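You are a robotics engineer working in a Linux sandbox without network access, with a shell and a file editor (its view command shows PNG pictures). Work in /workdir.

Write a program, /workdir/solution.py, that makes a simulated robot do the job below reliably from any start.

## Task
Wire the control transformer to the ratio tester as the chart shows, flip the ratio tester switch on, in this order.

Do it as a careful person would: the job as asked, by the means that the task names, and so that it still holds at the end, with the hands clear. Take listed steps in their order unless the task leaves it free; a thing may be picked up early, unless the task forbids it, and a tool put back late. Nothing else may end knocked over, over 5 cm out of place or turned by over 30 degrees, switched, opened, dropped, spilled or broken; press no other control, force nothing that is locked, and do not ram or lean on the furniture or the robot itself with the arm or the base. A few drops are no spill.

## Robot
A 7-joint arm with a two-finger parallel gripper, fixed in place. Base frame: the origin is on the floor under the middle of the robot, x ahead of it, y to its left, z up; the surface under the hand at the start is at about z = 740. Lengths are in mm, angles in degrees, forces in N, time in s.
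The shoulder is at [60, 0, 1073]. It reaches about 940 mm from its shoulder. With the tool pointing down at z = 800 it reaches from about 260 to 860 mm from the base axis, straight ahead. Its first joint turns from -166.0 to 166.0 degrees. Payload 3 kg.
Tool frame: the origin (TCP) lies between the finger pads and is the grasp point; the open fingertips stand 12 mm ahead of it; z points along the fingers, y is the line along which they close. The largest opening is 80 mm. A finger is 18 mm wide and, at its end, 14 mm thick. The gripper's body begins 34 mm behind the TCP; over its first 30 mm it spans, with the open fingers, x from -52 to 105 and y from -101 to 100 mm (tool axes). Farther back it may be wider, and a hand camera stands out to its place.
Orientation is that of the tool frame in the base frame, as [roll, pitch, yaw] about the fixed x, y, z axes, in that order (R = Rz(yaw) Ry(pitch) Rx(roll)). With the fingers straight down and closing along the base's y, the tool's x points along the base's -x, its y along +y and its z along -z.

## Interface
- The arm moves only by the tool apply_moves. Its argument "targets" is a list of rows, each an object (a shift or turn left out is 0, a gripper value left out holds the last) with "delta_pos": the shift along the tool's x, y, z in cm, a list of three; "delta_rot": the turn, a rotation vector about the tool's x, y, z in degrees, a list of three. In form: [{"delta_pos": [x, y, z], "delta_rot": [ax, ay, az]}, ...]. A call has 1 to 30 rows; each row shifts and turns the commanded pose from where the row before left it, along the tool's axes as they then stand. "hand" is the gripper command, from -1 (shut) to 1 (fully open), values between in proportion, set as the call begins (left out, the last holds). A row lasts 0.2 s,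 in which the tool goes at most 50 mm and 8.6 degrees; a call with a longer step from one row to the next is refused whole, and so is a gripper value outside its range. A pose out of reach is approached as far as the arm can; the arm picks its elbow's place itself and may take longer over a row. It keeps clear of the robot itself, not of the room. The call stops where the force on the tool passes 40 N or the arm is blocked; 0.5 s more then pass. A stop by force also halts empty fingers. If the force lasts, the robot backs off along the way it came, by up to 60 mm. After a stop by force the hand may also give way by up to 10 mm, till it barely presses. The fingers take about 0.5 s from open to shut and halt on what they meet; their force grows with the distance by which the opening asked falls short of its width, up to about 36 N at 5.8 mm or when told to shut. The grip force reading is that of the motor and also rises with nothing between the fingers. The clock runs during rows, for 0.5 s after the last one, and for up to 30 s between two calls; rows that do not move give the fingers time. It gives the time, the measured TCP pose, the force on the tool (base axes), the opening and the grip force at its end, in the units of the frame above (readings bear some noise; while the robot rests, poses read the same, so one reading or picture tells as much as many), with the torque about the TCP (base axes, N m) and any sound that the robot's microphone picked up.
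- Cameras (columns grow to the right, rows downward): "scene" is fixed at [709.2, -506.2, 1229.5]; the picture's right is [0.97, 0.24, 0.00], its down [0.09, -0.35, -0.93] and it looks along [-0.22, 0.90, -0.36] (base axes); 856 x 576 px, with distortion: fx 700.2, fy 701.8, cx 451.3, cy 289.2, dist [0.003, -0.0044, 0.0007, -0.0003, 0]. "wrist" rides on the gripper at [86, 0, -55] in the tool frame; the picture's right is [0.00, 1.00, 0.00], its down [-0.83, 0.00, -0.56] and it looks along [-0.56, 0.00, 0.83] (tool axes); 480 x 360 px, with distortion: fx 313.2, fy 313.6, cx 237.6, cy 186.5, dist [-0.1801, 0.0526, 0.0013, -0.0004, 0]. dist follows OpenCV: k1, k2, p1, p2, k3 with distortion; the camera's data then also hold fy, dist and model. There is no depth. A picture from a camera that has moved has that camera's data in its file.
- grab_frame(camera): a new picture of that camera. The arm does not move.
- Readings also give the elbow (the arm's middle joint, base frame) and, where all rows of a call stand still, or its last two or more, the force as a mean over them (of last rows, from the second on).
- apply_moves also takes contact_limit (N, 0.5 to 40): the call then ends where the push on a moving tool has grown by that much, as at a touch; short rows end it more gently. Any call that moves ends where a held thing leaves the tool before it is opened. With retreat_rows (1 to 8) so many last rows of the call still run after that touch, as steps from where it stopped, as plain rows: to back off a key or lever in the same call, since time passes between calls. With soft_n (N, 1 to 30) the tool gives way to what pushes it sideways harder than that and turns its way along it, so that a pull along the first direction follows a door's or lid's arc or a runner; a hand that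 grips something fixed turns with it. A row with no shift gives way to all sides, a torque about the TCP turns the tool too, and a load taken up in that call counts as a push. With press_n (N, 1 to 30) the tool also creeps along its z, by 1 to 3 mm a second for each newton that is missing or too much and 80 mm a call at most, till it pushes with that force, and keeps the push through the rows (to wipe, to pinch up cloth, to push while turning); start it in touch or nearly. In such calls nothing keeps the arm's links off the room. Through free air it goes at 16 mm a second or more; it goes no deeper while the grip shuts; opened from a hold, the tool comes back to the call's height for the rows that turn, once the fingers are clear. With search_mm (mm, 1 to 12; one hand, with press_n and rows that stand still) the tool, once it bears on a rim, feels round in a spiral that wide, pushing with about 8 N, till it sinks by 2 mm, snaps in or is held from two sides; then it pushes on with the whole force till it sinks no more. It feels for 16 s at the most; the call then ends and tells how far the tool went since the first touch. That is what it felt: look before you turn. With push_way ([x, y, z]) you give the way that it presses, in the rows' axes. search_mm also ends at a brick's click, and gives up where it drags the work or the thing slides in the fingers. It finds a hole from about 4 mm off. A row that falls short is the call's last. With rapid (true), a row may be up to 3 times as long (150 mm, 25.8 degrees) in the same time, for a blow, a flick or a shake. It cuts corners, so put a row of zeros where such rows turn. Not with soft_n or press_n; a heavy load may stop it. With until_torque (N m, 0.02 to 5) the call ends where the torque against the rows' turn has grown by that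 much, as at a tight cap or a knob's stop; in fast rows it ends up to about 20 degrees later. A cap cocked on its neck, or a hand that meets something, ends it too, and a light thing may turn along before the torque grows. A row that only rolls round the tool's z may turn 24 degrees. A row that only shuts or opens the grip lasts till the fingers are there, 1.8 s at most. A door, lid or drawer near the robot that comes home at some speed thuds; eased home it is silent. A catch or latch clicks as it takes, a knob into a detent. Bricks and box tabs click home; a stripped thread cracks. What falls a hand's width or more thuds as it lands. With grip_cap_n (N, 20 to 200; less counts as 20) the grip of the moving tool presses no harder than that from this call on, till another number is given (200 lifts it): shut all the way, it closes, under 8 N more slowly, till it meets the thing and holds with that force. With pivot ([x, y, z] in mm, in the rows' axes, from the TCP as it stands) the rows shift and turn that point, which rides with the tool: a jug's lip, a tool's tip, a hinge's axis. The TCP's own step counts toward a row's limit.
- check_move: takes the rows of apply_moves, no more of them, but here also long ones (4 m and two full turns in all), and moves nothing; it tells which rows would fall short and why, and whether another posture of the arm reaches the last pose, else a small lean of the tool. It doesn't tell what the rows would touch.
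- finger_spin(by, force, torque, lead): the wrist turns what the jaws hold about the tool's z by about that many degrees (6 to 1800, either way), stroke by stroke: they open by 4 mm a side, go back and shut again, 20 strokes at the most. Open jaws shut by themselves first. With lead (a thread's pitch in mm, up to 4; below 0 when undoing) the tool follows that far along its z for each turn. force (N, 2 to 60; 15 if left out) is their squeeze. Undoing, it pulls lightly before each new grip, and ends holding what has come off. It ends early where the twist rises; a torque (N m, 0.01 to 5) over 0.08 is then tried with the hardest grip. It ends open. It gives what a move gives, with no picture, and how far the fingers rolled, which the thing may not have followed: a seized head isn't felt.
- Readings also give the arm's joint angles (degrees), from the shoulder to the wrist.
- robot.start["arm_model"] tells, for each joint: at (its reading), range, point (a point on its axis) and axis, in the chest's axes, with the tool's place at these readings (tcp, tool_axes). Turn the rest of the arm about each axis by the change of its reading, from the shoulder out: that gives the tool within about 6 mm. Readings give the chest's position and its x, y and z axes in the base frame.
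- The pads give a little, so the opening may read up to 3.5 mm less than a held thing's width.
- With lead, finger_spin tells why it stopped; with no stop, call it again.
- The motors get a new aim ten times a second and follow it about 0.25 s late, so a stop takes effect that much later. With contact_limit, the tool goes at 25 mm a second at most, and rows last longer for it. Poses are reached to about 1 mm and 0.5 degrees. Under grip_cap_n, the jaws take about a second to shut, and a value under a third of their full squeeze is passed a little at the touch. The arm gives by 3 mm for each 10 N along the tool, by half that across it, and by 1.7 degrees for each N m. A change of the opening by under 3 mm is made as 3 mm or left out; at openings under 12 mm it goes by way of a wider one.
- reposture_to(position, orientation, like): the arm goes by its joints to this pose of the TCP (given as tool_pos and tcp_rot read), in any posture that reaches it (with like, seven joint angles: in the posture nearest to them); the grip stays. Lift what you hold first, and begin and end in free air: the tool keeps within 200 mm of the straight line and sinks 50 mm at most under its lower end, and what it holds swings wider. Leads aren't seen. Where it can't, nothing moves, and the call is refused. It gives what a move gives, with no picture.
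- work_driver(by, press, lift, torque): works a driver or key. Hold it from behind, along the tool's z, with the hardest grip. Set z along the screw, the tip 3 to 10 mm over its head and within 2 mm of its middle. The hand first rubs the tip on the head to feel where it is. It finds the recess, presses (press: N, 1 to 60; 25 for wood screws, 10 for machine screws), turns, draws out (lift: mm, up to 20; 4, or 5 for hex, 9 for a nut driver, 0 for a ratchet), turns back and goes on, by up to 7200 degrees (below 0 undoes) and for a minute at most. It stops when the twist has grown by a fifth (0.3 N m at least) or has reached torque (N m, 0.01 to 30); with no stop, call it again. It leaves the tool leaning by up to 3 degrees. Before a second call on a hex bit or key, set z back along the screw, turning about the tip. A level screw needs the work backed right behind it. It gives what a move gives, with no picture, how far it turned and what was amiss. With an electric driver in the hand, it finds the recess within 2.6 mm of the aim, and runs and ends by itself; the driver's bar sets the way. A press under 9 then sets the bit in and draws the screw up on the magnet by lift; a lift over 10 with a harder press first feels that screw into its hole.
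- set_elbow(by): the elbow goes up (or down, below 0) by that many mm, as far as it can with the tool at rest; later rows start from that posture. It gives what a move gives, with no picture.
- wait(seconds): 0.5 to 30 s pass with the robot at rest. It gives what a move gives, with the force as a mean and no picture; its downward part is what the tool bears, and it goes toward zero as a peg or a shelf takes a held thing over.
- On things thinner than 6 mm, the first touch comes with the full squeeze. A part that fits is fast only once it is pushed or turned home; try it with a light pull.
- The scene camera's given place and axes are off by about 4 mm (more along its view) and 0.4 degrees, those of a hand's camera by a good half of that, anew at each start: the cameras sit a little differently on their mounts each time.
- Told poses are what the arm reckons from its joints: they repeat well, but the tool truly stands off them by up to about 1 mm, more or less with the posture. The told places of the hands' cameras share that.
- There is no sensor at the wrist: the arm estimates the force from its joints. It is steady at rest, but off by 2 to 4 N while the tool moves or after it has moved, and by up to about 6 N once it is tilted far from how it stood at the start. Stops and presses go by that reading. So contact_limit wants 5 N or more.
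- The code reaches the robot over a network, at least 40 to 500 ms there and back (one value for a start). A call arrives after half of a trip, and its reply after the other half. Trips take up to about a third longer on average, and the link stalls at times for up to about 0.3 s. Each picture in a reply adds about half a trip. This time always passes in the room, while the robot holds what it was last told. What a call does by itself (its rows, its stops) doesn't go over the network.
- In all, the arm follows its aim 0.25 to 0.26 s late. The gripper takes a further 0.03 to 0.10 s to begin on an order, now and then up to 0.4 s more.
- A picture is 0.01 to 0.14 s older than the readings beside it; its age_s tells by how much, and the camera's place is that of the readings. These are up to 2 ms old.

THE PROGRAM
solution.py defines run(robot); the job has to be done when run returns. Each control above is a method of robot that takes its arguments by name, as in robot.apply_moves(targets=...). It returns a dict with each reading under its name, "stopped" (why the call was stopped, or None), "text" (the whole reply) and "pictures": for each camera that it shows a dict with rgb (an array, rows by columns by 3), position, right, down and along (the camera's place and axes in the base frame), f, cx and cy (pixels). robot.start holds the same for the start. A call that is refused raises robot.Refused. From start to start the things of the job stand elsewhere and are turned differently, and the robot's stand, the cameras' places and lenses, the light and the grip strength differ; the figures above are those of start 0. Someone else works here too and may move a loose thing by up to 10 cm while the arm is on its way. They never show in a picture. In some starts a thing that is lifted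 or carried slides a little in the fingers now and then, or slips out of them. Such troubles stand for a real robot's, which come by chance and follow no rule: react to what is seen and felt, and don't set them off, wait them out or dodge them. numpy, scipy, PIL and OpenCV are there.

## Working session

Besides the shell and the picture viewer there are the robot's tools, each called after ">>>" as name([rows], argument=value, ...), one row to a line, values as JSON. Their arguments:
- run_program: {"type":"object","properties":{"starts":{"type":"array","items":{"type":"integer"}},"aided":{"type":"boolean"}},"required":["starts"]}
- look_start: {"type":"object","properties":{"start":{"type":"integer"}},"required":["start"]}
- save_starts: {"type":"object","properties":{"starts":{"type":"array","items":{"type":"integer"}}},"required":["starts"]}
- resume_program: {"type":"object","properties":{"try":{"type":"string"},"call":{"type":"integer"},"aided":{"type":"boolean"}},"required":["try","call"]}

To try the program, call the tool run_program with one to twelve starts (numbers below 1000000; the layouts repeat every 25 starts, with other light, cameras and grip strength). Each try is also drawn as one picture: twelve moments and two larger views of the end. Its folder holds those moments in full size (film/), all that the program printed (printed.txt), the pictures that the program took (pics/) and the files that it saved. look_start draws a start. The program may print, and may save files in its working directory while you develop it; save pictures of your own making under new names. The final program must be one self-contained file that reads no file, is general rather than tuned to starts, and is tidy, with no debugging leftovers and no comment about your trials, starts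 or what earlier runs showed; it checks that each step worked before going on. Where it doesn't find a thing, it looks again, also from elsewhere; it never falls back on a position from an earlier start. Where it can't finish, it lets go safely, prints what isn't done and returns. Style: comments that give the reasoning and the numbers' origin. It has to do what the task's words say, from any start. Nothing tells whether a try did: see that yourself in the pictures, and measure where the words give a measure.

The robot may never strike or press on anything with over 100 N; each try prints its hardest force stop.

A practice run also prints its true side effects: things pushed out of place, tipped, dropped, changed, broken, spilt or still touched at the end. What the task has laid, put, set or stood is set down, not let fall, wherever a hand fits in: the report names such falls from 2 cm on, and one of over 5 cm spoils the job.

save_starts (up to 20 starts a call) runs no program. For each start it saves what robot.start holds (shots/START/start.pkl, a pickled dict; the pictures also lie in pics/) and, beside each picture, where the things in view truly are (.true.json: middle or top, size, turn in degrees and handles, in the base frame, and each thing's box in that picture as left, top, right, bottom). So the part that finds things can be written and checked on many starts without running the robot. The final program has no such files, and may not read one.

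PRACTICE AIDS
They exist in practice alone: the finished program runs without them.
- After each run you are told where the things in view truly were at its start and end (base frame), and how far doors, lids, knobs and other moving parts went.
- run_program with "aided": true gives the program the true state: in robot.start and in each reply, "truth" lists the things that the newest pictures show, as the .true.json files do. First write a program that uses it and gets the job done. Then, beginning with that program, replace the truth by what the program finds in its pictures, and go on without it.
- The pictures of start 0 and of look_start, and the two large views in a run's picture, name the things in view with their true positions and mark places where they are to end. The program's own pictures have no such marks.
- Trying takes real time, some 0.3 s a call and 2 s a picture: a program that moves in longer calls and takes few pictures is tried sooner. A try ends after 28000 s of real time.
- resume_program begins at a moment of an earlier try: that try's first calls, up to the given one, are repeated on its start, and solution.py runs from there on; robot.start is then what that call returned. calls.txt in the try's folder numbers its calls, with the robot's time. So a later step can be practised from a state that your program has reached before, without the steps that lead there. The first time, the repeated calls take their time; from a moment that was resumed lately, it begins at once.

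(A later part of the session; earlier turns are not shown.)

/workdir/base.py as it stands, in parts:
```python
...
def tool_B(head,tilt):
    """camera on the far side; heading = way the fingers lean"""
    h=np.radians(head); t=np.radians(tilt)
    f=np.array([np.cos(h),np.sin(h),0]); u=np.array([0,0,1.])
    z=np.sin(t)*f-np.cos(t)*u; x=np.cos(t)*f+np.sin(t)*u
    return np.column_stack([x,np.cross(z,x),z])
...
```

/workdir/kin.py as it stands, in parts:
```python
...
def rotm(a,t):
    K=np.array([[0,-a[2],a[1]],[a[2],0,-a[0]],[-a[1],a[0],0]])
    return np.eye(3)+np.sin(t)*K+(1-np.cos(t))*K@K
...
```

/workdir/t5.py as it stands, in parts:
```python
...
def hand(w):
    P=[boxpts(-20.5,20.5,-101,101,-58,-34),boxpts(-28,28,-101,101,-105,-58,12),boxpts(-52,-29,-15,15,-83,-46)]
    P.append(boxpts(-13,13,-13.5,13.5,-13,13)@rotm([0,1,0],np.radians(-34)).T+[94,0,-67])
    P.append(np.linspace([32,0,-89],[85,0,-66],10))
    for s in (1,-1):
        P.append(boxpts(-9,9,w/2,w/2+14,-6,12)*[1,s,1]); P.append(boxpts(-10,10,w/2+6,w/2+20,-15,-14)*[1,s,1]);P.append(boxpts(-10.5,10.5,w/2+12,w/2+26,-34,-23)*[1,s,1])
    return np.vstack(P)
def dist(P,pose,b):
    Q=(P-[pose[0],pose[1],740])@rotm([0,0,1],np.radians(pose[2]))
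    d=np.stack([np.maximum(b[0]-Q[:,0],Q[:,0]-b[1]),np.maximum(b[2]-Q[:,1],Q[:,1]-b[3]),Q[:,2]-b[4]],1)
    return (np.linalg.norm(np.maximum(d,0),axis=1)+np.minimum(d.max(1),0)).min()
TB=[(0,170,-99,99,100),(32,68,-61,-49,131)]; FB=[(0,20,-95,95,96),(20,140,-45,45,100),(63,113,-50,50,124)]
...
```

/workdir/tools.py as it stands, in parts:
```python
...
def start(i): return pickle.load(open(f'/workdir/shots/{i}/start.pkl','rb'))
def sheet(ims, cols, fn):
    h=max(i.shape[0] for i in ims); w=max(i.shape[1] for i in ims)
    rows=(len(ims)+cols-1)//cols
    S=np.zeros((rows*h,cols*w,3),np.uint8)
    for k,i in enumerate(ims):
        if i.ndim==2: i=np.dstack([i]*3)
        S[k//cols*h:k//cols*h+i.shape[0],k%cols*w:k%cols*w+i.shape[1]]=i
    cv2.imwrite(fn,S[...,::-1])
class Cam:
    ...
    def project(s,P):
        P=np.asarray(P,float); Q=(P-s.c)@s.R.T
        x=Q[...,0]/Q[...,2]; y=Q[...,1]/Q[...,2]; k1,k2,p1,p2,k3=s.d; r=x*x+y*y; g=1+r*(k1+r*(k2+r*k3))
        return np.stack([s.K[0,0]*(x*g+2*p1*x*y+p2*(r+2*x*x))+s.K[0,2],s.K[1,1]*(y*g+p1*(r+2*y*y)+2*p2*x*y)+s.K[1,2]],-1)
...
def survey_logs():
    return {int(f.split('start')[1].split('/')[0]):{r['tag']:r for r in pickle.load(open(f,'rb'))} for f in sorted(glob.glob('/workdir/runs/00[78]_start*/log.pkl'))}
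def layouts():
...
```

```bash
cd /workdir && cat t5.py && cat solution.py
```

```text
from tools import *; from base import *; from kin import *
def boxpts(x0,x1,y0,y1,z0,z1,s=6):
    ax=[np.linspace(a,b,int(np.ceil((b-a)/s))+1) for a,b in ((x0,x1),(y0,y1),(z0,z1))]
    G=np.stack(np.meshgrid(*ax,indexing='ij'),-1); m=np.ones(G.shape[:3],bool); m[1:-1,1:-1,1:-1]=False; return G[m]
def hand(w):
    P=[boxpts(-20.5,20.5,-101,101,-58,-34),boxpts(-28,28,-101,101,-105,-58,12),boxpts(-52,-29,-15,15,-83,-46)]
    P.append(boxpts(-13,13,-13.5,13.5,-13,13)@rotm([0,1,0],np.radians(-34)).T+[94,0,-67])
    P.append(np.linspace([32,0,-89],[85,0,-66],10))
    for s in (1,-1):
        P.append(boxpts(-9,9,w/2,w/2+14,-6,12)*[1,s,1]); P.append(boxpts(-10,10,w/2+6,w/2+20,-15,-14)*[1,s,1]);P.append(boxpts(-10.5,10.5,w/2+12,w/2+26,-34,-23)*[1,s,1])
    return np.vstack(P)
def dist(P,pose,b):
    Q=(P-[pose[0],pose[1],740])@rotm([0,0,1],np.radians(pose[2]))
    d=np.stack([np.maximum(b[0]-Q[:,0],Q[:,0]-b[1]),np.maximum(b[2]-Q[:,1],Q[:,1]-b[3]),Q[:,2]-b[4]],1)
    return (np.linalg.norm(np.maximum(d,0),axis=1)+np.minimum(d.max(1),0)).min()
TB=[(0,170,-99,99,100),(32,68,-61,-49,131)]; FB=[(0,20,-95,95,96),(20,140,-45,45,100),(63,113,-50,50,124)]
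H=hand(20); L=layouts()
for k,l in L.items():
    s=f'{k:2d} '
    for name,pose,y in (('X2',l['tester'],-60),('X1',l['tester'],-20),('230',l['trafo'],75),('N',l['trafo'],41)):
        s+=f'| {name} '
        for th in (20,25,30):
            best=None
            up=12*np.cos(np.radians(th))+9*np.sin(np.radians(th))+.7-6.5
            F=rotm([0,0,1],np.radians(pose[2]))
            for roll in sorted(range(-45,46,5),key=abs):
                Rr=F@rotm([1,0,0],np.radians(roll)); c=99
                for back in (0,10,20):
                    P=np.array([pose[0],pose[1],790])+F@[-back,y,0]+(H@tool_B(0,th).T+[-20,0,up])@Rr.T
                    c=min(c,P[:,2].min()-740,*[dist(P,l['tester'],b) for b in TB],*[dist(P,l['trafo'],b) for b in FB])
                if best is None or min(c,5)>min(best[0],5)+.2: best=(c,roll)
            s+=f'{best[0]:3.0f}@{best[1]:<3d} '
    print(s)
K=Kin(start(0)); H=hand(30); rng=np.random.default_rng(0)
for k,l in L.items():
    s=f'{k:2d} '
    for c,x,y,h in sorted(l['plugs']):
        R=tool_B(h,25); p=np.array([x,y,755.4])-7*np.array([np.cos(np.radians(h)),np.sin(np.radians(h)),0]); P=p+H@R.T
        cl=min(*[dist(P,l['tester'],b) for b in TB],*[dist(P,l['trafo'],b) for b in FB])
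        rad=np.degrees(np.arctan2(y,x-60)); ok=False
        for j3 in (0,30,60):
            q=K.ik(p,R,[rad-j3,35,j3,110,-j3,20,np.clip(rad-h-180,-200,0)])
            if q is not None: ok=True;break
        s+=f'{c[:3]} {min(cl,99):3.0f} {h-rad:4.0f}{" " if ok else "X"}|'
    print(s)
import numpy as np, cv2, pickle
from scipy.spatial.transform import Rotation as Rot
def pose_of(r):
    return np.array(r['tool_pos'],float), Rot.from_euler('xyz',r['tcp_rot'],degrees=True).as_matrix()
def tool_B(head,tilt):
    """camera on the far side; heading = way the fingers lean"""
    h=np.radians(head); t=np.radians(tilt)
    f=np.array([np.cos(h),np.sin(h),0]); u=np.array([0,0,1.])
    z=np.sin(t)*f-np.cos(t)*u; x=np.cos(t)*f+np.sin(t)*u
    return np.column_stack([x,np.cross(z,x),z])
class Arm:
    def __init__(s,robot):
        s.r=robot; s.last=robot.start; s.n=0; s.log=[]
    def go(s,p,R,step=45,rot=8,**kw):
        p0,R0=pose_of(s.last)
        rv=Rot.from_matrix(R0.T@R).as_rotvec()
        n=int(max(1,np.ceil(np.linalg.norm(p-p0)/step),np.ceil(np.degrees(np.linalg.norm(rv))/rot)))
        rows=[]; Rk=R0
        for k in range(n):
            rows.append(dict(delta_pos=list(Rk.T@(p-p0)/n/10),delta_rot=list(np.degrees(rv)/n)))
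            Rk=Rk@Rot.from_rotvec(rv/n).as_matrix()
        for k in range(0,n,30):
            s.last=s.r.apply_moves(targets=rows[k:k+30],**kw)
        print('go',np.round(p,1),'->',s.last['tool_pos'],s.last['tcp_rot'],s.last['joint angles'],s.last['stopped'],s.last['ft_force'],s.last['time'],list(s.last.get('pictures',{})))
        return s.last
    def rep(s,p,R,like=None):
        kw={} if like is None else dict(like=[float(a) for a in like])
        s.last=s.r.reposture_to(position=[float(a) for a in p],orientation=[float(a) for a in Rot.from_matrix(R).as_euler('xyz',degrees=True)],**kw)
        print('rep',np.round(p,1),'->',s.last['tool_pos'],s.last['tcp_rot'],s.last['joint angles'],s.last['stopped'],s.last['time'])
    def pic(s,cam='wrist'):
        r=s.r.grab_frame(camera=cam); s.log.append(r); return r
    def save(s): pickle.dump(s.log,open('log.pkl','wb'))
import numpy as np
from scipy.spatial.transform import Rotation as Rot
def rotm(a,t):
    K=np.array([[0,-a[2],a[1]],[a[2],0,-a[0]],[-a[1],a[0],0]])
    return np.eye(3)+np.sin(t)*K+(1-np.cos(t))*K@K
def rotvec(R):
    v=np.array([R[2,1]-R[1,2],R[0,2]-R[2,0],R[1,0]-R[0,1]])/2
    s=np.linalg.norm(v); c=(np.trace(R)-1)/2
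    return v*np.arctan2(s,c)/s if s>1e-9 else v
class Kin:
    def __init__(s,st):
        m=st['arm_model']; C=np.array(st['chest axes']).T; c=np.array(st['chest position'])
        s.q0=np.array(m['at']); s.lo,s.hi=np.array(m['range']).T
        s.pt=np.array(m['point'])@C.T+c; ax=np.array(m['axis'])@C.T; s.ax=ax/np.linalg.norm(ax,axis=1)[:,None]
        s.p=C@m['tcp']+c; s.R=C@np.array(m['tool_axes']).T
    def fk(s,q):
        R=np.eye(3); t=np.zeros(3); A=np.empty((7,3)); P=np.empty((7,3))
        for i in range(7):
            A[i]=R@s.ax[i]; P[i]=R@s.pt[i]+t
            R=R@rotm(s.ax[i],np.radians(q[i]-s.q0[i])); t=P[i]-R@s.pt[i]
        return R@s.p+t,R@s.R,A,P
    def ik(s,p,R,q,margin=4,it=60):
        q=np.array(q,float); lo=s.lo+margin; hi=s.hi-margin; q=np.clip(q,lo,hi)
        for k in range(it):
            pp,RR,A,P=s.fk(q)
            e=np.r_[p-pp,300*rotvec(R@RR.T)]
            n=np.linalg.norm(e)
            if n<0.3: return q
            if n>100: e*=100/n
            J=np.vstack([np.cross(A,pp-P).T,300*A.T])
            free=np.ones(7,bool)
            for _ in range(3):
                Jf=J*free; dq=np.degrees(Jf.T@np.linalg.solve(Jf@Jf.T+100*np.eye(6),e))
                bad=((q<=lo)&(dq<0))|((q>=hi)&(dq>0))
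                if not bad.any(): break
                free&=~bad
            q=np.clip(q+dq,lo,hi)
        return None
import io,contextlib
def run(robot):
    A=Arm(robot); P=np.array; K=Kin(robot.start)
    T=robot.start['truth']
    sw=[t for t in T if 'switch' in t['name']][0]
    h=np.arctan2(sw['axis'][1],sw['axis'][0])-np.pi/2; f=P([np.cos(h),np.sin(h),0]); l=P([-f[1],f[0],0]); h=np.degrees(h)
    o=P(sw['pivot'])-50*f+55*l; o[2]=0
    def pic(tag):
        r=A.pic(); r['tag']=tag; r['state']={k:v for k,v in A.last.items() if k not in('pictures','truth')}
    def rad(p): return np.degrees(np.arctan2(p[1],p[0]-60))
    def seed(p,hd): return [rad(p),20,0,120,0,20,np.clip(rad(p)-hd-180,-200,110)]
    def rep(p,hd,t):
        R=tool_B(hd,t); q=K.ik(p,R,seed(p,hd))
        if q is None: print('no ik'); return False
        try: A.rep(p,R,like=q)
        except robot.Refused as e: print('refused',e); return False
        return True
    with contextlib.redirect_stdout(io.StringIO()) as out:
        a=np.radians(25)
        A.go(P([60+330*np.cos(a),330*np.sin(a),1100]),tool_B(205,0)); pic('sweep')
        A.go(o-104*f-120*l+P([0,0,1015]),tool_B(h+180,0)); pic('both')
        A.go(o-60*f+P([0,0,930]),tool_B(h+180,0)); pic('tester')
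        for side,(ff,ll) in dict(right=(-60,-480),mid=(-130,-120),left=(-60,260)).items():
            p=o+ff*f+ll*l+P([0,0,1010]); 
            if rep(p,rad(p)-10,30): pic(side)
        pl=[t for t in T if t['name']=='black plug'][0]; hd=pl['yaw']+90; p=P(pl['centre'])+P([0,0,80])
        if rep(p+P([0,0,60]),hd,25):
            A.go(p,tool_B(hd,25),hand=-.2); pic('hover'); A.go(p+P([0,0,100]),tool_B(hd,25))
        p=o-100*f+P([0,0,940])
        if rep(p,h,25):
            A.go(o-75*f+20*l+P([0,0,799]),tool_B(h,25)); pic('H2')
    A.save()
    print([l for l in out.getvalue().split('\n') if 'no ik' in l or 'refused' in l or 'stopped' in l])
```

View /workdir/start0/pics/000_scene.png

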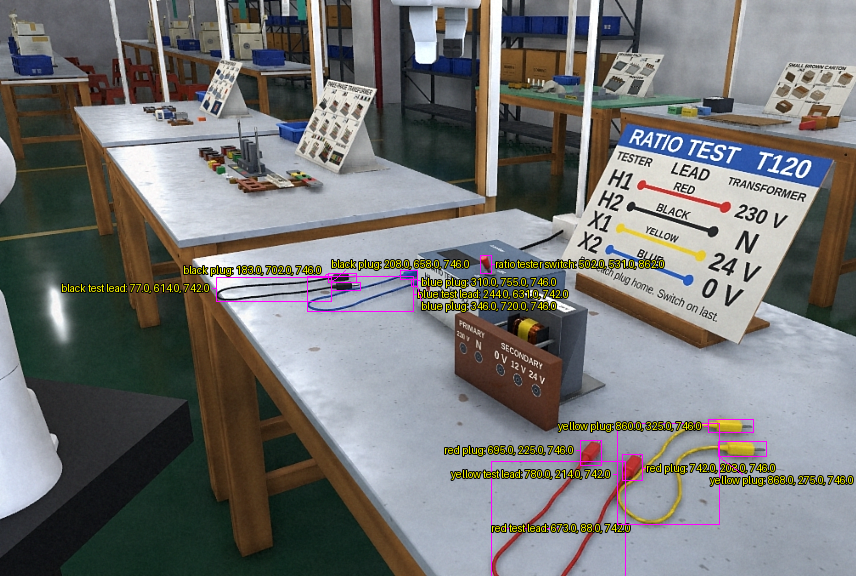

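```bash
cd /workdir && cat > t6.py <<'E'
from tools import *
D=survey_logs()
ims=[]
for k in (25,36):
    for t in ('sweep','both','tester','right','mid','left','hover','H2'):
        if t in D[k]: ims.append(D[k][t]['pictures']['wrist']['rgb'])
sheet(ims,4,'v/a.png')
for k,l in layouts().items(): print(k,np.round(l['tester']),np.round(l['trafo']),[(p[0][:3],round(p[1]),round(p[2]),round(p[3])) for p in sorted(l['plugs'])])
E
python t6.py
```

```text
0 [435. 541.  45.] [563. 321.  51.] [('bla', 183, 702, 29), ('bla', 208, 658, 29), ('blu', 310, 755, 46), ('blu', 346, 720, 46), ('red', 695, 225, 71), ('red', 742, 208, 71), ('yel', 860, 325, 9), ('yel', 868, 275, 9)]
1 [364. 471.  45.] [472. 238.  26.] [('bla', 72, 668, 78), ('bla', 121, 658, 78), ('blu', 217, 570, 64), ('blu', 262, 548, 64), ('red', 567, 86, 66), ('red', 613, 65, 66), ('yel', 732, 164, 54), ('yel', 773, 135, 54)]
2 [329. 506.  45.] [496. 329.  47.] [('bla', 243, 738, 81), ('bla', 292, 730, 81), ('blu', 174, 647, 57), ('blu', 216, 620, 57), ('red', 608, 243, 57), ('red', 650, 216, 57), ('yel', 588, 52, 76), ('yel', 637, 39, 76)]
3 [590. 225.   0.] [578. -42.  -7.] [('bla', 677, 467, 16), ('bla', 697, 420, 17), ('blu', 586, 404, 3), ('blu', 589, 354, 5), ('red', 516, -190, 4), ('red', 520, -240, 4), ('yel', 619, -354, -28), ('yel', 643, -310, -28)]
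4 [590. 225.   0.] [536.  -3.  -6.] [('bla', 682, 557, 11), ('bla', 692, 508, 11), ('blu', 517, 329, 11), ('blu', 527, 280, 11), ('red', 665, -241, 28), ('red', 688, -285, 28), ('yel', 452, -294, 27), ('yel', 474, -339, 26)]
5 [590. 225.   0.] [647. -33.  -5.] [('bla', 585, 476, -3), ('bla', 588, 526, -3), ('blu', 487, 342, -13), ('blu', 498, 390, -13), ('red', 705, -243, -5), ('red', 710, -193, -5), ('yel', 574, -368, -14), ('yel', 586, -320, -14)]
6 [364. 612.  45.] [494. 421.  23.] [('bla', 111, 799, 24), ('bla', 131, 753, 24), ('blu', 201, 646, 7), ('blu', 207, 596, 7), ('red', 772, 373, 73), ('red', 820, 358, 73), ('yel', 672, 191, 30), ('yel', 697, 148, 29)]
7 [435. 542.  45.] [523. 344.  16.] [('bla', 114, 710, 58), ('bla', 156, 683, 58), ('blu', 303, 584, 43), ('blu', 337, 548, 43), ('red', 708, 198, 78), ('red', 757, 184, 79), ('yel', 838, 189, 30), ('yel', 863, 145, 33)]
8 [435. 541.  45.] [644. 400.  45.] [('bla', 269, 829, 59), ('bla', 312, 803, 59), ('blu', 362, 744, 79), ('blu', 411, 735, 79), ('red', 574, 287, 68), ('red', 621, 268, 68), ('yel', 818, 282, 49), ('yel', 856, 249, 49)]
9 [470. 577.  45.] [654. 416.  54.] [('bla', 279, 803, 24), ('bla', 299, 757, 24), ('blu', 312, 679, 76), ('blu', 361, 667, 76), ('red', 716, 267, 67), ('red', 762, 248, 67), ('yel', 794, 202, 62), ('yel', 838, 179, 62)]
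10 [329. 647.  45.] [456. 422.  54.] [('bla', 58, 791, 63), ('bla', 103, 768, 63), ('blu', 112, 672, 50), ('blu', 150, 640, 50), ('red', 528, 275, 78), ('red', 577, 264, 78), ('yel', 730, 261, 79), ('yel', 780, 252, 79)]
11 [364. 612.  45.] [555. 500.  20.] [('bla', 81, 740, 15), ('bla', 94, 692, 15), ('blu', 265, 827, 35), ('blu', 294, 786, 35), ('red', 549, 292, 35), ('red', 577, 251, 35), ('yel', 742, 373, 14), ('yel', 754, 324, 14)]
12 [329. 577.  45.] [486. 389.  37.] [('bla', 46, 740, 9), ('bla', 54, 691, 9), ('blu', 236, 831, 10), ('blu', 245, 781, 10), ('red', 548, 208, 49), ('red', 586, 175, 49), ('yel', 696, 254, 74), ('yel', 744, 241, 74)]
13 [364. 541.  45.] [572. 382.  31.] [('bla', 52, 685, 11), ('bla', 61, 636, 11), ('blu', 219, 615, 67), ('blu', 265, 596, 67), ('red', 512, 239, 66), ('red', 558, 218, 66), ('yel', 796, 228, 21), ('yel', 815, 181, 21)]
14 [470. 577.  45.] [621. 424.   9.] [('bla', 202, 814, 28), ('bla', 226, 770, 28), ('blu', 370, 779, 21), ('blu', 388, 732, 21), ('red', 603, 292, 10), ('red', 612, 243, 10), ('yel', 832, 354, 55), ('yel', 873, 326, 55)]
15 [435. 471.  45.] [544. 292.  30.] [('bla', 284, 757, 46), ('bla', 320, 723, 46), ('blu', 252, 540, 39), ('blu', 283, 501, 39), ('red', 646, 91, 46), ('red', 681, 56, 46), ('yel', 750, 195, 21), ('yel', 768, 149, 21)]
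16 [329. 577.  45.] [389. 362.  24.] [('bla', 111, 769, 39), ('bla', 142, 730, 39), ('blu', 178, 546, 74), ('blu', 226, 532, 74), ('red', 666, 342, 80), ('red', 716, 333, 80), ('yel', 697, 207, 36), ('yel', 726, 167, 36)]
17 [400. 506.  45.] [524. 337.  24.] [('bla', 207, 770, 21), ('bla', 225, 724, 21), ('blu', 308, 768, 30), ('blu', 333, 725, 30), ('red', 680, 185, 42), ('red', 714, 150, 38), ('yel', 623, 109, 44), ('yel', 670, 79, 44)]
18 [329. 577.  45.] [437. 403.  14.] [('bla', 174, 841, 23), ('bla', 194, 795, 23), ('blu', 176, 597, 60), ('blu', 220, 572, 60), ('red', 559, 211, 42), ('red', 592, 174, 42), ('yel', 743, 327, 7), ('yel', 749, 278, 7)]
19 [435. 541.  45.] [574. 318.  38.] [('bla', 259, 808, 42), ('bla', 293, 771, 42), ('blu', 271, 681, 51), ('blu', 310, 649, 51), ('red', 797, 305, 67), ('red', 843, 284, 67), ('yel', 866, 134, 42), ('yel', 874, 105, 34)]
20 [400. 506.  45.] [623. 381.  39.] [('bla', 161, 782, 51), ('bla', 200, 751, 51), ('blu', 283, 514, 59), ('blu', 325, 488, 59), ('red', 648, 166, 42), ('red', 681, 129, 42), ('yel', 854, 236, 53), ('yel', 894, 206, 53)]
21 [364. 471.  45.] [510. 304.  34.] [('bla', 71, 672, 18), ('bla', 87, 624, 18), ('blu', 227, 696, 70), ('blu', 274, 679, 70), ('red', 757, 237, 77), ('red', 806, 226, 77), ('yel', 718, 104, 8), ('yel', 724, 54, 8)]
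22 [329. 577.  45.] [507. 443.  35.] [('bla', 17, 736, 43), ('bla', 51, 699, 43), ('blu', 160, 753, 75), ('blu', 209, 741, 75), ('red', 515, 222, 79), ('red', 564, 212, 79), ('yel', 606, 157, 69), ('yel', 652, 139, 69)]
23 [400. 506.  45.] [584. 342.  46.] [('bla', 220, 786, 57), ('bla', 257, 753, 56), ('blu', 306, 676, 16), ('blu', 319, 627, 23), ('red', 589, 234, 29), ('red', 613, 190, 29), ('yel', 847, 197, 50), ('yel', 885, 164, 50)]
24 [506. 542.  45.] [595. 335.  32.] [('bla', 272, 655, 40), ('bla', 304, 617, 40), ('blu', 428, 802, 25), ('blu', 450, 757, 25), ('red', 730, 239, 7), ('red', 736, 189, 7), ('yel', 906, 175, 12), ('yel', 917, 126, 12)]
```

View /workdir/v/a.png

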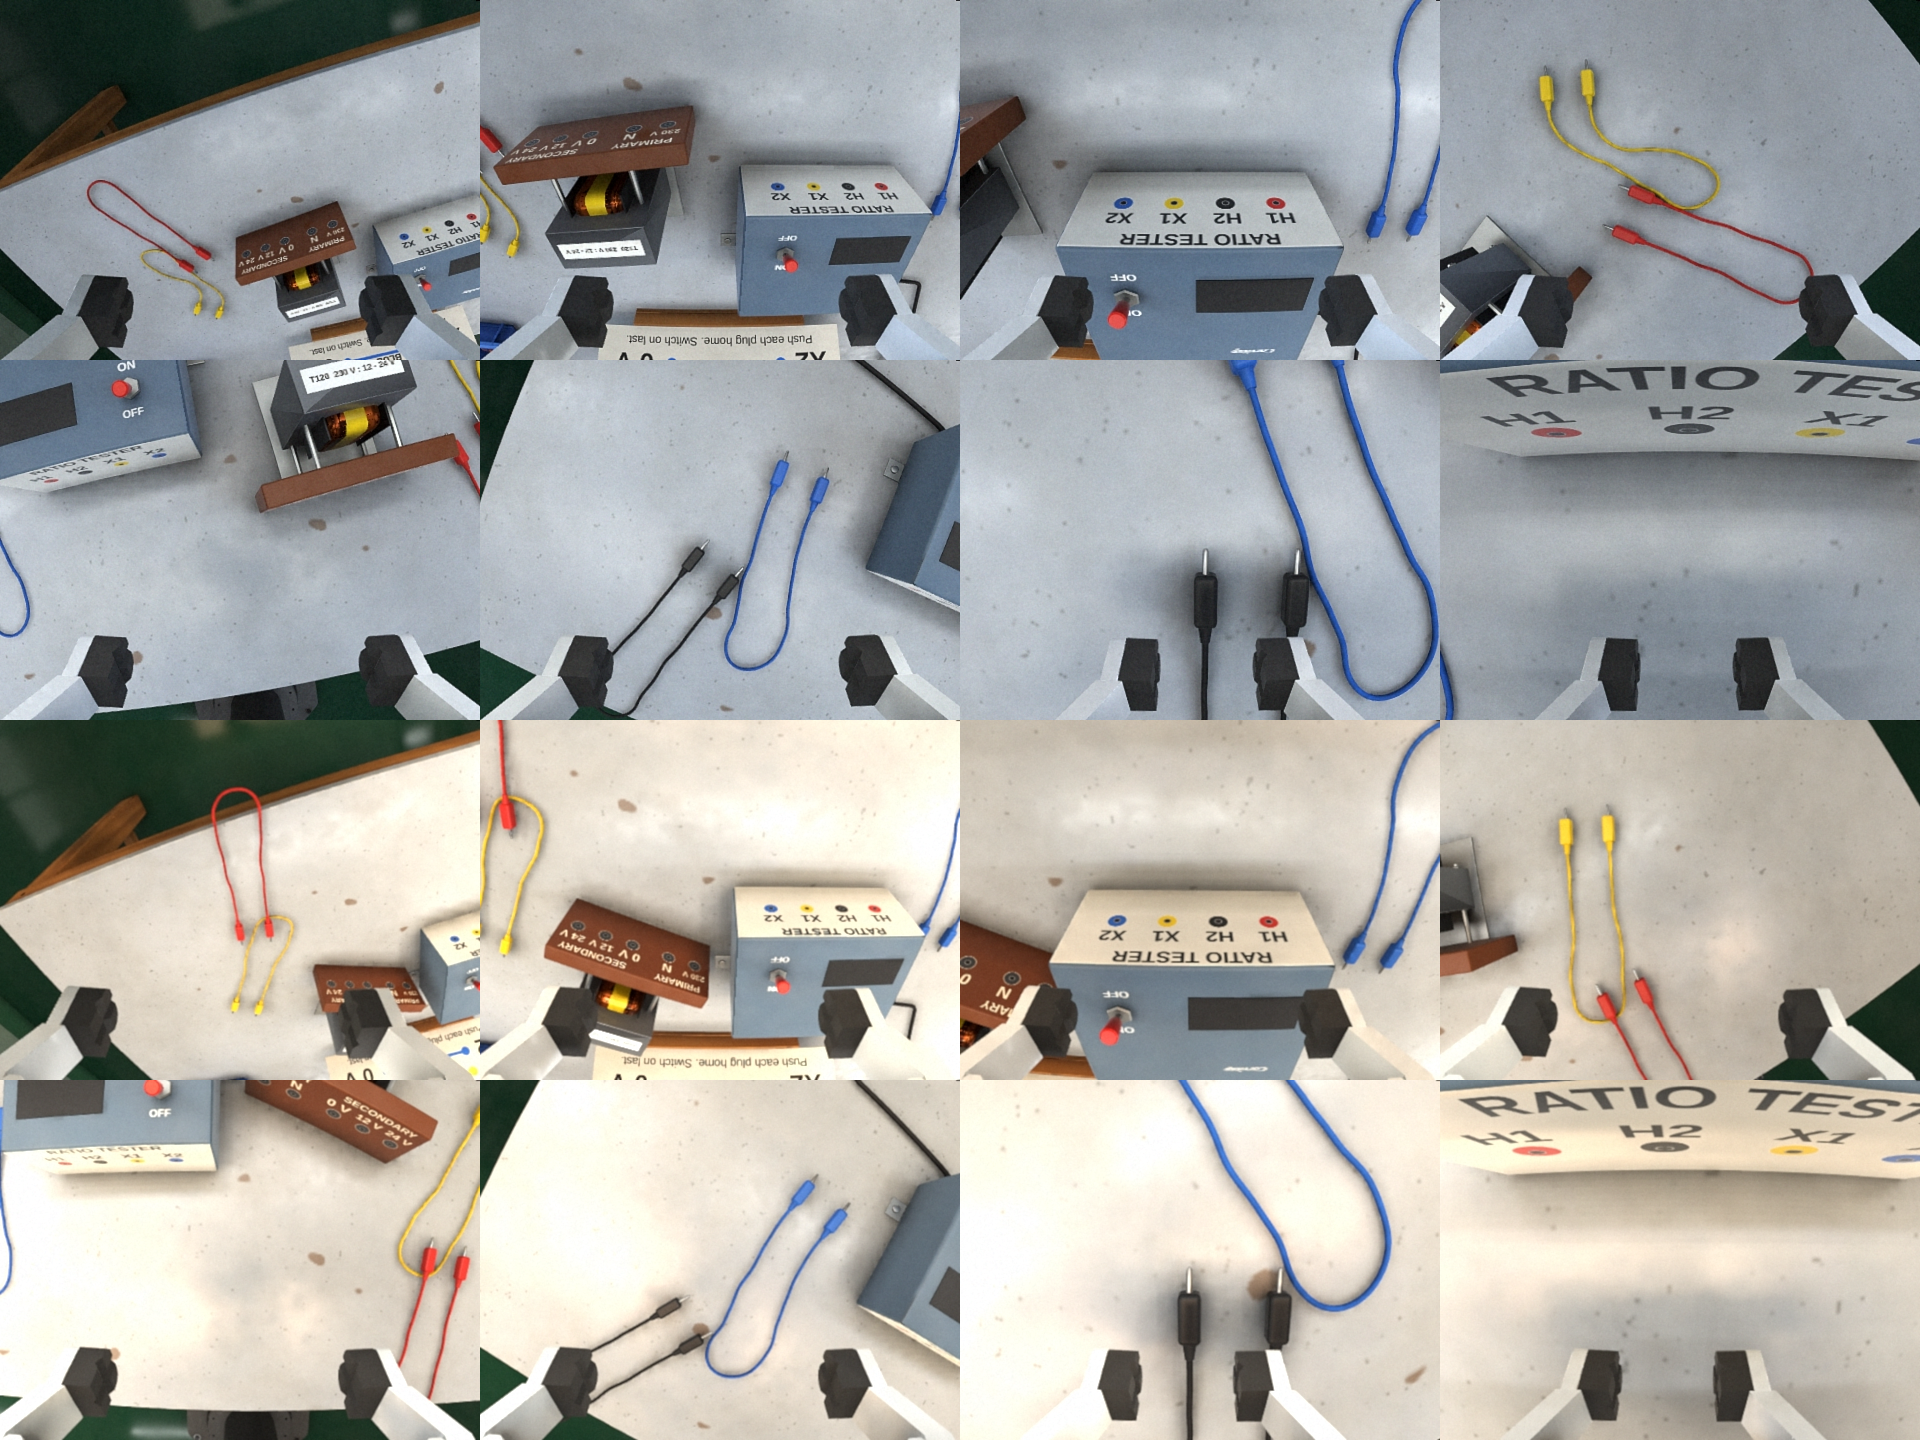

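```bash
cd /workdir && cat > t7.py <<'E'
from tools import *; from base import *; from kin import *
exec(open('t5.py').read().split("H=hand(20)")[0])
H=hand(18); L=layouts()
def tool_A(h,t): return tool_B(h+180,-t)
for k,l in L.items():
    s=f'{k:2d} '; show=False
    for name,pose,y in (('X2',l['tester'],-60),('230',l['trafo'],75),('N',l['trafo'],41)):
        s+=f'| {name} '
        for fn,th in ((tool_A,10),(tool_A,15),(tool_A,20),(tool_A,25),(tool_B,25)):
            best=None
            up=12*np.cos(np.radians(th))+9*np.sin(np.radians(th))+.7-6.5
            F=rotm([0,0,1],np.radians(pose[2]))
            for roll in sorted(range(-45,46,5),key=abs):
                Rr=F@rotm([1,0,0],np.radians(roll)); c=99
                for back in (0,10,22):
                    P=np.array([pose[0],pose[1],790])+F@[-back,y,0]+(H@fn(0,th).T+[-20,0,up])@Rr.T
                    c=min(c,P[:,2].min()-740,*[dist(P,l['tester'],b) for b in TB],*[dist(P,l['trafo'],b) for b in FB])
                if best is None or min(c,5)>min(best[0],5)+.2: best=(c,roll)
            s+=f'{best[0]:3.0f}@{best[1]:<3d} '; show|=best[1]!=0
    if show: print(s)
E
python t7.py
```

```text
 0 | X2   3@-10   6@-10   7@-15   7@-15   7@-15 | 230   6@0     8@0     7@0     7@0     7@0   | N   6@0     8@0     7@0     7@0     7@0   
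 1 | X2   3@-10   7@-10   7@-15   7@-15   7@-15 | 230   6@0     8@0     7@0     7@0     7@0   | N   6@0     8@0     7@0     7@0     7@0   
 2 | X2   6@-5    8@-5    7@-5    6@0     6@0   | 230   6@0     8@0     7@0     7@0     7@0   | N   6@0     8@0     7@0     7@0     7@0   
 3 | X2   6@0     8@0     7@0     7@0     7@0   | 230   6@10    5@5     7@5     7@0     7@0   | N   6@0     8@0     7@0     7@0     7@0   
 4 | X2   3@-10   5@-10   7@-15   7@-15   7@-15 | 230   6@0     8@0     7@0     7@0     7@0   | N   6@0     8@0     7@0     7@0     7@0   
 5 | X2   6@0     8@0     7@0     7@0     7@0   | 230   2@10    8@15    6@15    7@20    7@20  | N   6@0     8@0     7@0     7@0     7@0   
 6 | X2   5@-5    7@-5    7@-5    7@-5    7@-5  | 230   6@10    8@10    7@10    7@10    7@10  | N   6@10    5@5     7@5     7@5     7@5   
 7 | X2   3@-10   5@-10   7@-15   7@-15   7@-15 | 230   6@10    5@5     7@5     6@0     6@0   | N   6@0     8@0     7@0     7@0     7@0   
 8 | X2   6@0     8@0     7@0     7@0     7@0   | 230   2@15    6@15    5@15    7@20    7@20  | N   6@0     6@0     6@0     6@0     6@0   
10 | X2   3@-10   7@-10   7@-15   7@-15   7@-15 | 230   6@0     8@0     7@0     7@0     7@0   | N   6@0     8@0     7@0     7@0     7@0   
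11 | X2   6@0     8@0     7@0     7@0     7@0   | 230  -3@30   -3@30   -1@35   -1@35    4@40  | N   2@15    7@20    6@25    7@25    7@25  
12 | X2   6@-5    8@-5    7@-5    6@0     6@0   | 230   6@10    6@0     7@0     7@0     7@0   | N   6@0     8@0     7@0     7@0     7@0   
13 | X2   6@0     8@0     7@0     7@0     7@0   | 230   2@15    6@15    7@20    7@20    7@20  | N   5@0     8@5     7@5     7@5     7@5   
14 | X2   6@0     8@0     7@0     7@0     7@0   | 230  -3@25   -0@30   -0@30    3@35    6@40  | N   2@15    7@20    6@20    7@25    7@25  
15 | X2   3@-10   6@-10   7@-10   7@-10   7@-10 | 230   6@0     8@0     7@0     7@0     7@0   | N   6@0     8@0     7@0     7@0     7@0   
16 | X2   2@-15   4@-15   6@-20   6@-25   7@-25 | 230   6@0     8@0     7@0     7@0     7@0   | N   6@0     8@0     7@0     7@0     7@0   
17 | X2   6@-5    8@-5    7@-5    7@-5    7@-5  | 230   2@15    8@15    5@10    7@10    7@10  | N   6@10    8@10    7@10    7@10    7@10  
18 | X2   5@-5    6@-5    7@-5    7@-5    7@-5  | 230   2@20    7@20    6@15    7@15    7@15  | N   6@10    8@10    7@10    7@10    7@10  
19 | X2   4@-5    8@-10   7@-10   7@-10   7@-10 | 230   6@0     8@0     7@0     7@0     7@0   | N   6@0     8@0     7@0     7@0     7@0   
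20 | X2   6@0     8@0     7@0     7@0     7@0   | 230   2@15    7@20    7@20    6@20    6@20  | N   6@10    7@10    5@10    7@15    7@15  
21 | X2   6@-5    6@0     7@0     7@0     7@0   | 230   4@10    6@10    7@10    5@5     5@5   | N   6@10    8@10    6@5     7@5     7@5   
22 | X2   6@0     8@0     7@0     7@0     7@0   | 230   2@20    3@25    5@25    6@30    7@30  | N   2@15    6@15    7@20    7@20    7@20  
23 | X2   6@0     8@0     7@0     7@0     7@0   | 230   6@10    8@10    7@10    6@5     6@5   | N   5@0     5@0     5@0     6@0     6@0   
24 | X2   2@-10   6@-15   6@-20   7@-20   7@-20 | 230   6@0     8@0     7@0     7@0     7@0   | N   6@0     8@0     7@0     7@0     7@0   
```

```bash
cd /workdir && ls runs/005_start3 runs/005_start3/pics runs/006_start3 && cat runs/006_start3/printed.txt | cut -c1-220 | head -40
```

```text
runs/005_start3:
calls.txt
film
film.png
log.pkl
pics
printed.txt
solution.py

runs/005_start3/pics:
000_scene.json
000_scene.png
000_wrist.json
000_wrist.png
010_wrist.json
010_wrist.png
012_wrist.json
012_wrist.png
014_wrist.json
014_wrist.png
016_wrist.json
016_wrist.png
019_wrist.json
019_wrist.png
021_wrist.json
021_wrist.png
023_wrist.json
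023_wrist.png
026_wrist.json
026_wrist.png
050_wrist.json
050_wrist.png
056_wrist.json
056_wrist.png
061_wrist.json
061_wrist.png
065_wrist.json
065_wrist.png
066_scene.json
066_scene.png
068_wrist.json
068_wrist.png
070_wrist.json
070_wrist.png
071_scene.json
071_scene.png

runs/006_start3:
calls.txt
film
film.png
log.pkl
pics
printed.txt
solution.py
rel [0 0 0] [549.9, 284.8, 799.2] [180.0, -25.0, -0.3] F [1.0, 0.8, -0.1] w 12.2 None 
-- 4 0
go [550 289 799] -> [549.7, 288.8, 799.0] [180.0, -25.0, 0.2] [73.8, 38.9, -31.7, 129.0, 55.4, 0.2, -184.6] None [1.1, 0.5, -0.1] 23.1 []
rel [11  0  0] [555.0, 289.3, 798.7] [180.0, -25.0, 0.1] F [1.4, 0.6, 0.2] w 12.2 None stopped in row 5: the force on
rel [-12   0   0] [543.2, 289.4, 798.8] [180.0, -25.0, 0.1] F [2.7, -0.5, 1.1] w 12.2 None 
-- 3 0
go [550 288 799] -> [549.9, 288.0, 798.5] [180.0, -25.0, 0.2] [73.1, 38.6, -31.1, 129.2, 54.4, -0.1, -184.0] None [2.3, -0.3, 0.6] 26.5 []
rel [11  0  0] [555.0, 287.9, 798.3] [180.0, -25.0, 0.2] F [2.2, -0.1, 1.1] w 12.2 None stopped in row 5: the force on
rel [-12   0   0] [543.5, 287.3, 798.8] [180.0, -25.0, 0.1] F [2.3, -0.4, 0.8] w 12.2 None 
-- 2.5 0
go [550.  287.5 799. ] -> [550.0, 288.2, 799.1] [180.0, -25.0, 0.1] [72.9, 38.4, -31.0, 129.3, 53.4, -0.3, -183.2] None [1.3, 0.5, 0.4] 29.9 []
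rel [11  0  0] [555.2, 287.1, 798.6] [180.0, -25.0, 0.1] F [1.4, -0.2, -0.3] w 12.2 None stopped in row 5: the force on
rel [-12   0   0] [543.6, 287.7, 799.1] [180.0, -24.9, 0.2] F [2.3, 0.8, -0.8] w 12.2 None 
-- 2 0
go [550 287 799] -> [549.7, 287.0, 798.5] [179.8, -25.2, -0.1] [73.1, 38.6, -31.2, 129.6, 52.4, -0.6, -181.8] None [2.5, 1.4, -1.2] 33.8 []
rel [11  0  0] [556.1, 286.5, 798.6] [179.8, -25.2, -0.1] F [1.2, 0.2, 0.4] w 12.2 None stopped in row 6: the force on
rel [-12   0   0] [544.2, 287.0, 798.8] [179.8, -25.1, -0.1] F [2.4, 0.2, -0.3] w 12.2 None 
-- 1.5 0
go [550.  286.5 799. ] -> [550.1, 287.0, 798.8] [179.8, -25.2, -0.1] [72.6, 38.4, -30.9, 129.8, 51.4, -0.8, -181.1] None [2.0, 0.2, 0.4] 37.5 []
rel [11  0  0] [559.7, 285.4, 799.1] [179.8, -25.1, -0.1] F [0.0, 0.9, 0.6] w 12.2 None stopped in row 6: the force on
rel [-12   0   0] [547.5, 286.5, 798.7] [179.8, -25.1, -0.1] F [1.2, 0.2, 0.0] w 12.2 None 
-- -3 0
go [550 282 799] -> [549.8, 282.5, 799.9] [-179.8, -24.8, 0.3] [70.2, 37.0, -29.0, 130.5, 50.4, -1.5, -182.0] None [1.3, -0.2, 0.3] 41.4 []
rel [11  0  0] [555.1, 282.4, 799.3] [-179.8, -24.8, 0.2] F [0.1, -0.5, 0.9] w 12.2 None stopped in row 5: the force on
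rel [-12   0   0] [543.8, 282.1, 799.8] [-179.8, -24.8, 0.2] F [1.7, -0.7, 0.4] w 12.2 None 
-- -2.5 0
go [550.  282.5 799. ] -> [549.7, 281.9, 799.2] [179.8, -25.1, -0.1] [71.2, 37.6, -29.9, 130.6, 49.6, -1.6, -180.4] None [0.8, -0.5, 0.6] 44.9 []
rel [11  0  0] [555.1, 283.1, 798.7] [179.8, -25.1, -0.1] F [1.0, -0.4, -0.3] w 12.2 None stopped in row 6: the force on
rel [-12   0   0] [543.8, 282.4, 799.3] [179.8, -25.2, -0.1] F [0.3, -0.9, 1.3] w 12.2 None 
-- -2 0
go [550 283 799] -> [549.6, 283.4, 798.7] [-179.8, -24.8, 0.3] [69.5, 36.9, -28.5, 130.7, 48.5, -2.0, -180.4] None [0.4, -0.9, 0.7] 48.4 []
rel [11  0  0] [556.2, 283.6, 798.2] [-179.7, -24.9, 0.3] F [-0.6, 1.1, 2.7] w 12.2 None stopped in row 6: the force on
rel [-12   0   0] [544.8, 282.9, 798.7] [-179.8, -24.8, 0.2] F [0.8, -0.1, 0.5] w 12.2 None 
-- -1.5 0
go [550.  283.5 799. ] -> [549.8, 283.5, 798.3] [179.8, -25.2, -0.1] [70.7, 37.5, -29.6, 130.7, 47.6, -1.9, -178.6] None [-0.6, 1.1, 1.0] 52.1 []
rel [11  0  0] [559.6, 285.3, 798.5] [179.8, -25.0, 0.1] F [-6.2, 1.2, 0.6] w 12.2 None 
rel [-12   0   0] [549.3, 283.6, 798.7] [179.8, -25.2, -0.1] F [-0.3, -0.1, 0.4] w 12.2 None 
-- 0 3
go [550 285 802] -> [549.4, 284.9, 802.1] [-179.8, -24.8, -0.3] [70.8, 36.7, -29.9, 131.0, 46.5, -1.3, -177.8] None [-0.5, 0.3, 0.8] 55.6 []
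rel [11  0  0] [555.3, 285.1, 801.9] [-179.8, -24.8, -0.3] F [0.1, 0.2, 0.3] w 12.2 None stopped in row 6: the force on
```

```bash
cd /workdir && cat > t8.py <<'E'
from tools import *
D=survey_logs(); L=layouts()
def fr(p): 
    h=np.radians(p[2]); return np.array([p[0],p[1],0]),np.array([np.cos(h),np.sin(h),0]),np.array([-np.sin(h),np.cos(h),0])
def col(c,P):
    uv=c.project(np.array(P,float)); u,v=np.round(uv).astype(int)
    if not(3<u<477 and 3<v<270): return None
    return np.median(c.rgb[v-1:v+2,u-1:u+2].reshape(-1,3),0)
def white(rgb):
    p=rgb[:270:3,::3].reshape(-1,3).astype(float); g=p[p.min(1)>0.68*p.max(1)]; g=g[g.sum(1)>np.percentile(g.sum(1),30)]
    return np.median(g,0)
Z=np.array([0,0,1.])
for k in D:
    l=L[k%25]; s=f'{k} '
    W={t:white(r['pictures']['wrist']['rgb']) for t,r in D[k].items()}
    s+=' '.join('%3d'%W[t][1] for t in W)+' W%s '%np.round(W['both']).astype(int)
    c=Cam(D[k]['both']['pictures']['wrist']); w=W['both']
    o,f,e=fr(l['trafo']); o2,f2,e2=fr(l['tester'])
    def show(n,x): return '' if x is None else n+'(%d %d %d) '%tuple(100*x/w)
    s+=show('top',col(c,o+10*f+836*Z))+show('fr',col(c,o+15*e+765*Z))+show('Tt',col(c,o2+20*f2+840*Z))+show('Tf',col(c,o2+765*Z))
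    seen=set()
    for t in ('right','left'):
        if t not in D[k]: continue
        c=Cam(D[k][t]['pictures']['wrist']); w=W[t]
        for n,x,y,h in l['plugs']:
            x=col(c,[x,y,751])
            if x is not None and n not in seen: s+=show(n[:3],x); seen.add(n)
    print(s)
E
python t8.py
```

```text
25 176 171 179 159 179 193 192 160 W[164 171 178] top(61 39 27) fr(41 31 27) Tt(59 69 80) Tf(92 90 87) red(115 38 34) yel(139 115 32) bla(29 27 29) blu(31 52 91) 
26 170 170 164 137 148 182 164 145 W[168 170 182] top(64 41 30) fr(39 25 21) Tt(60 69 79) Tf(100 100 96) red(110 29 27) yel(137 116 34) bla(34 32 32) blu(32 53 97) 
27 175 179 168 170 168 197 190 181 W[182 179 185] top(62 36 25) fr(41 25 18) Tt(56 64 74) Tf(98 98 92) red(109 38 36) yel(123 104 29) bla(31 30 31) blu(35 55 95) 
28 158 153 146 150 158 158 146 144 W[155 153 156] top(61 37 26) fr(45 25 17) Tt(54 64 74) Tf(100 96 89) red(117 32 29) yel(137 115 31) bla(35 35 36) blu(37 59 104) 
29 149 155 165 136 146 159 159 151 W[145 155 171] top(60 36 26) fr(42 27 22) Tt(55 65 76) Tf(95 96 92) red(116 35 31) yel(131 108 24) bla(31 30 30) 
30 170 159 178 143 175 176 176 164 W[168 159 155] top(67 37 25) fr(41 23 16) Tt(58 68 79) Tf(89 86 81) red(116 32 30) yel(136 114 25) bla(36 35 34) 
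31 184 176 187 176 178 190 192 172 W[184 176 173] top(59 36 27) fr(38 23 17) Tt(54 64 73) Tf(92 89 83) red(117 34 32) yel(133 113 25) bla(36 33 31) 
32 227 214 215 223 221 242 216 201 W[203 214 221] top(60 38 29) fr(39 27 23) Tt(57 66 77) Tf(88 88 85) red(103 38 34) yel(121 111 34) bla(41 40 38) blu(25 42 77) 
33 161 165 161 134 154 166 162 162 W[163 165 178] top(61 35 25) fr(40 23 16) Tt(57 66 76) Tf(98 98 94) yel(142 117 32) bla(29 28 29) blu(33 51 89) 
34 160 163 160 158 159 173 175 158 W[171 163 157] top(63 36 24) fr(43 25 17) Tt(56 65 76) Tf(97 94 87) red(113 35 31) yel(129 109 23) bla(36 35 34) blu(36 55 97) 
35 181 205 198 200 212 233 230 200 W[212 205 202] top(62 39 29) fr(50 35 30) Tt(57 65 76) Tf(93 89 82) red(107 37 33) yel(123 107 27) bla(37 35 32) 
36 230 239 208 193 235 242 250 218 W[249 239 222] top(66 40 27) fr(41 22 15) Tt(59 68 78) Tf(95 91 83) yel(125 110 28) bla(37 33 32) blu(33 52 91) 
37 191 186 202 167 188 200 200 192 W[185 186 192] top(60 36 26) fr(42 25 18) Tt(55 63 73) Tf(91 89 86) red(110 30 27) yel(132 111 31) bla(40 37 35) blu(34 58 101) 
38 233 243 216 209 237 254 254 226 W[239 243 252] top(64 37 26) fr(41 25 19) Tt(56 65 75) Tf(93 92 88) yel(124 114 30) bla(43 40 40) blu(35 56 100) 
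39 214 211 200 178 201 214 189 210 W[210 211 217] top(59 36 25) fr(36 22 16) Tt(56 64 74) Tf(99 98 94) yel(132 114 32) bla(36 35 34) blu(36 58 99) 
40 195 200 198 167 199 190 197 189 W[189 200 208] top(60 38 28) fr(37 24 19) Tt(58 68 79) Tf(94 93 88) red(112 33 28) yel(135 114 35) bla(32 32 32) blu(33 56 101) 
41 221 206 203 195 227 246 247 208 W[202 206 213] top(61 40 31) fr(42 32 29) Tt(61 71 82) Tf(86 86 84) red(120 42 39) yel(131 111 30) bla(36 35 34) 
42 188 173 201 190 190 194 201 192 W[164 173 182] top(61 38 27) fr(32 20 16) Tt(56 65 76) Tf(82 82 80) red(110 36 33) yel(123 104 26) bla(32 31 31) blu(33 50 79) 
43 206 207 201 204 203 212 209 W[210 207 212] top(59 37 29) fr(40 25 20) Tt(55 64 75) Tf(92 89 84) red(104 33 29) yel(123 114 33) bla(35 34 35) 
44 190 186 193 172 172 202 184 188 W[186 186 190] top(65 40 30) fr(38 24 20) Tt(57 67 76) Tf(99 97 94) red(119 41 38) yel(127 107 27) bla(34 33 32) blu(35 55 95) 
45 203 189 192 180 193 202 206 205 W[187 189 196] top(63 36 25) fr(38 22 16) Tt(55 64 74) Tf(88 88 85) red(112 38 34) yel(142 118 27) bla(35 35 34) 
46 181 191 188 181 197 205 202 190 W[194 191 191] top(63 39 27) fr(37 23 17) Tt(57 67 78) Tf(94 91 84) red(119 35 32) yel(132 111 34) bla(33 30 30) blu(40 61 105) 
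47 154 170 167 155 165 178 167 164 W[162 170 179] top(60 35 24) fr(40 23 17) Tt(54 63 73) Tf(93 90 84) red(111 33 28) yel(131 110 23) bla(34 31 28) blu(35 57 101) 
49 176 170 170 153 154 190 189 138 W[173 170 177] top(62 40 31) fr(38 26 22) Tt(59 69 79) Tf(88 85 80) red(105 36 33) yel(133 113 33) bla(30 28 28) blu(32 54 95) 
```

```bash
cd /workdir && cat > t9.py <<'E'
from tools import *
ims=[]
for k in (0,3,7,11,15,20):
    im=start(k)['pictures']['wrist']['rgb']
    ims.append(cv2.resize(np.hstack([im[255:360,40:150],im[255:360,330:440]]),None,fx=4,fy=4,interpolation=cv2.INTER_CUBIC))
sheet(ims,2,'v/a.png')
E
python t9.py
```

```text
(no output)
```

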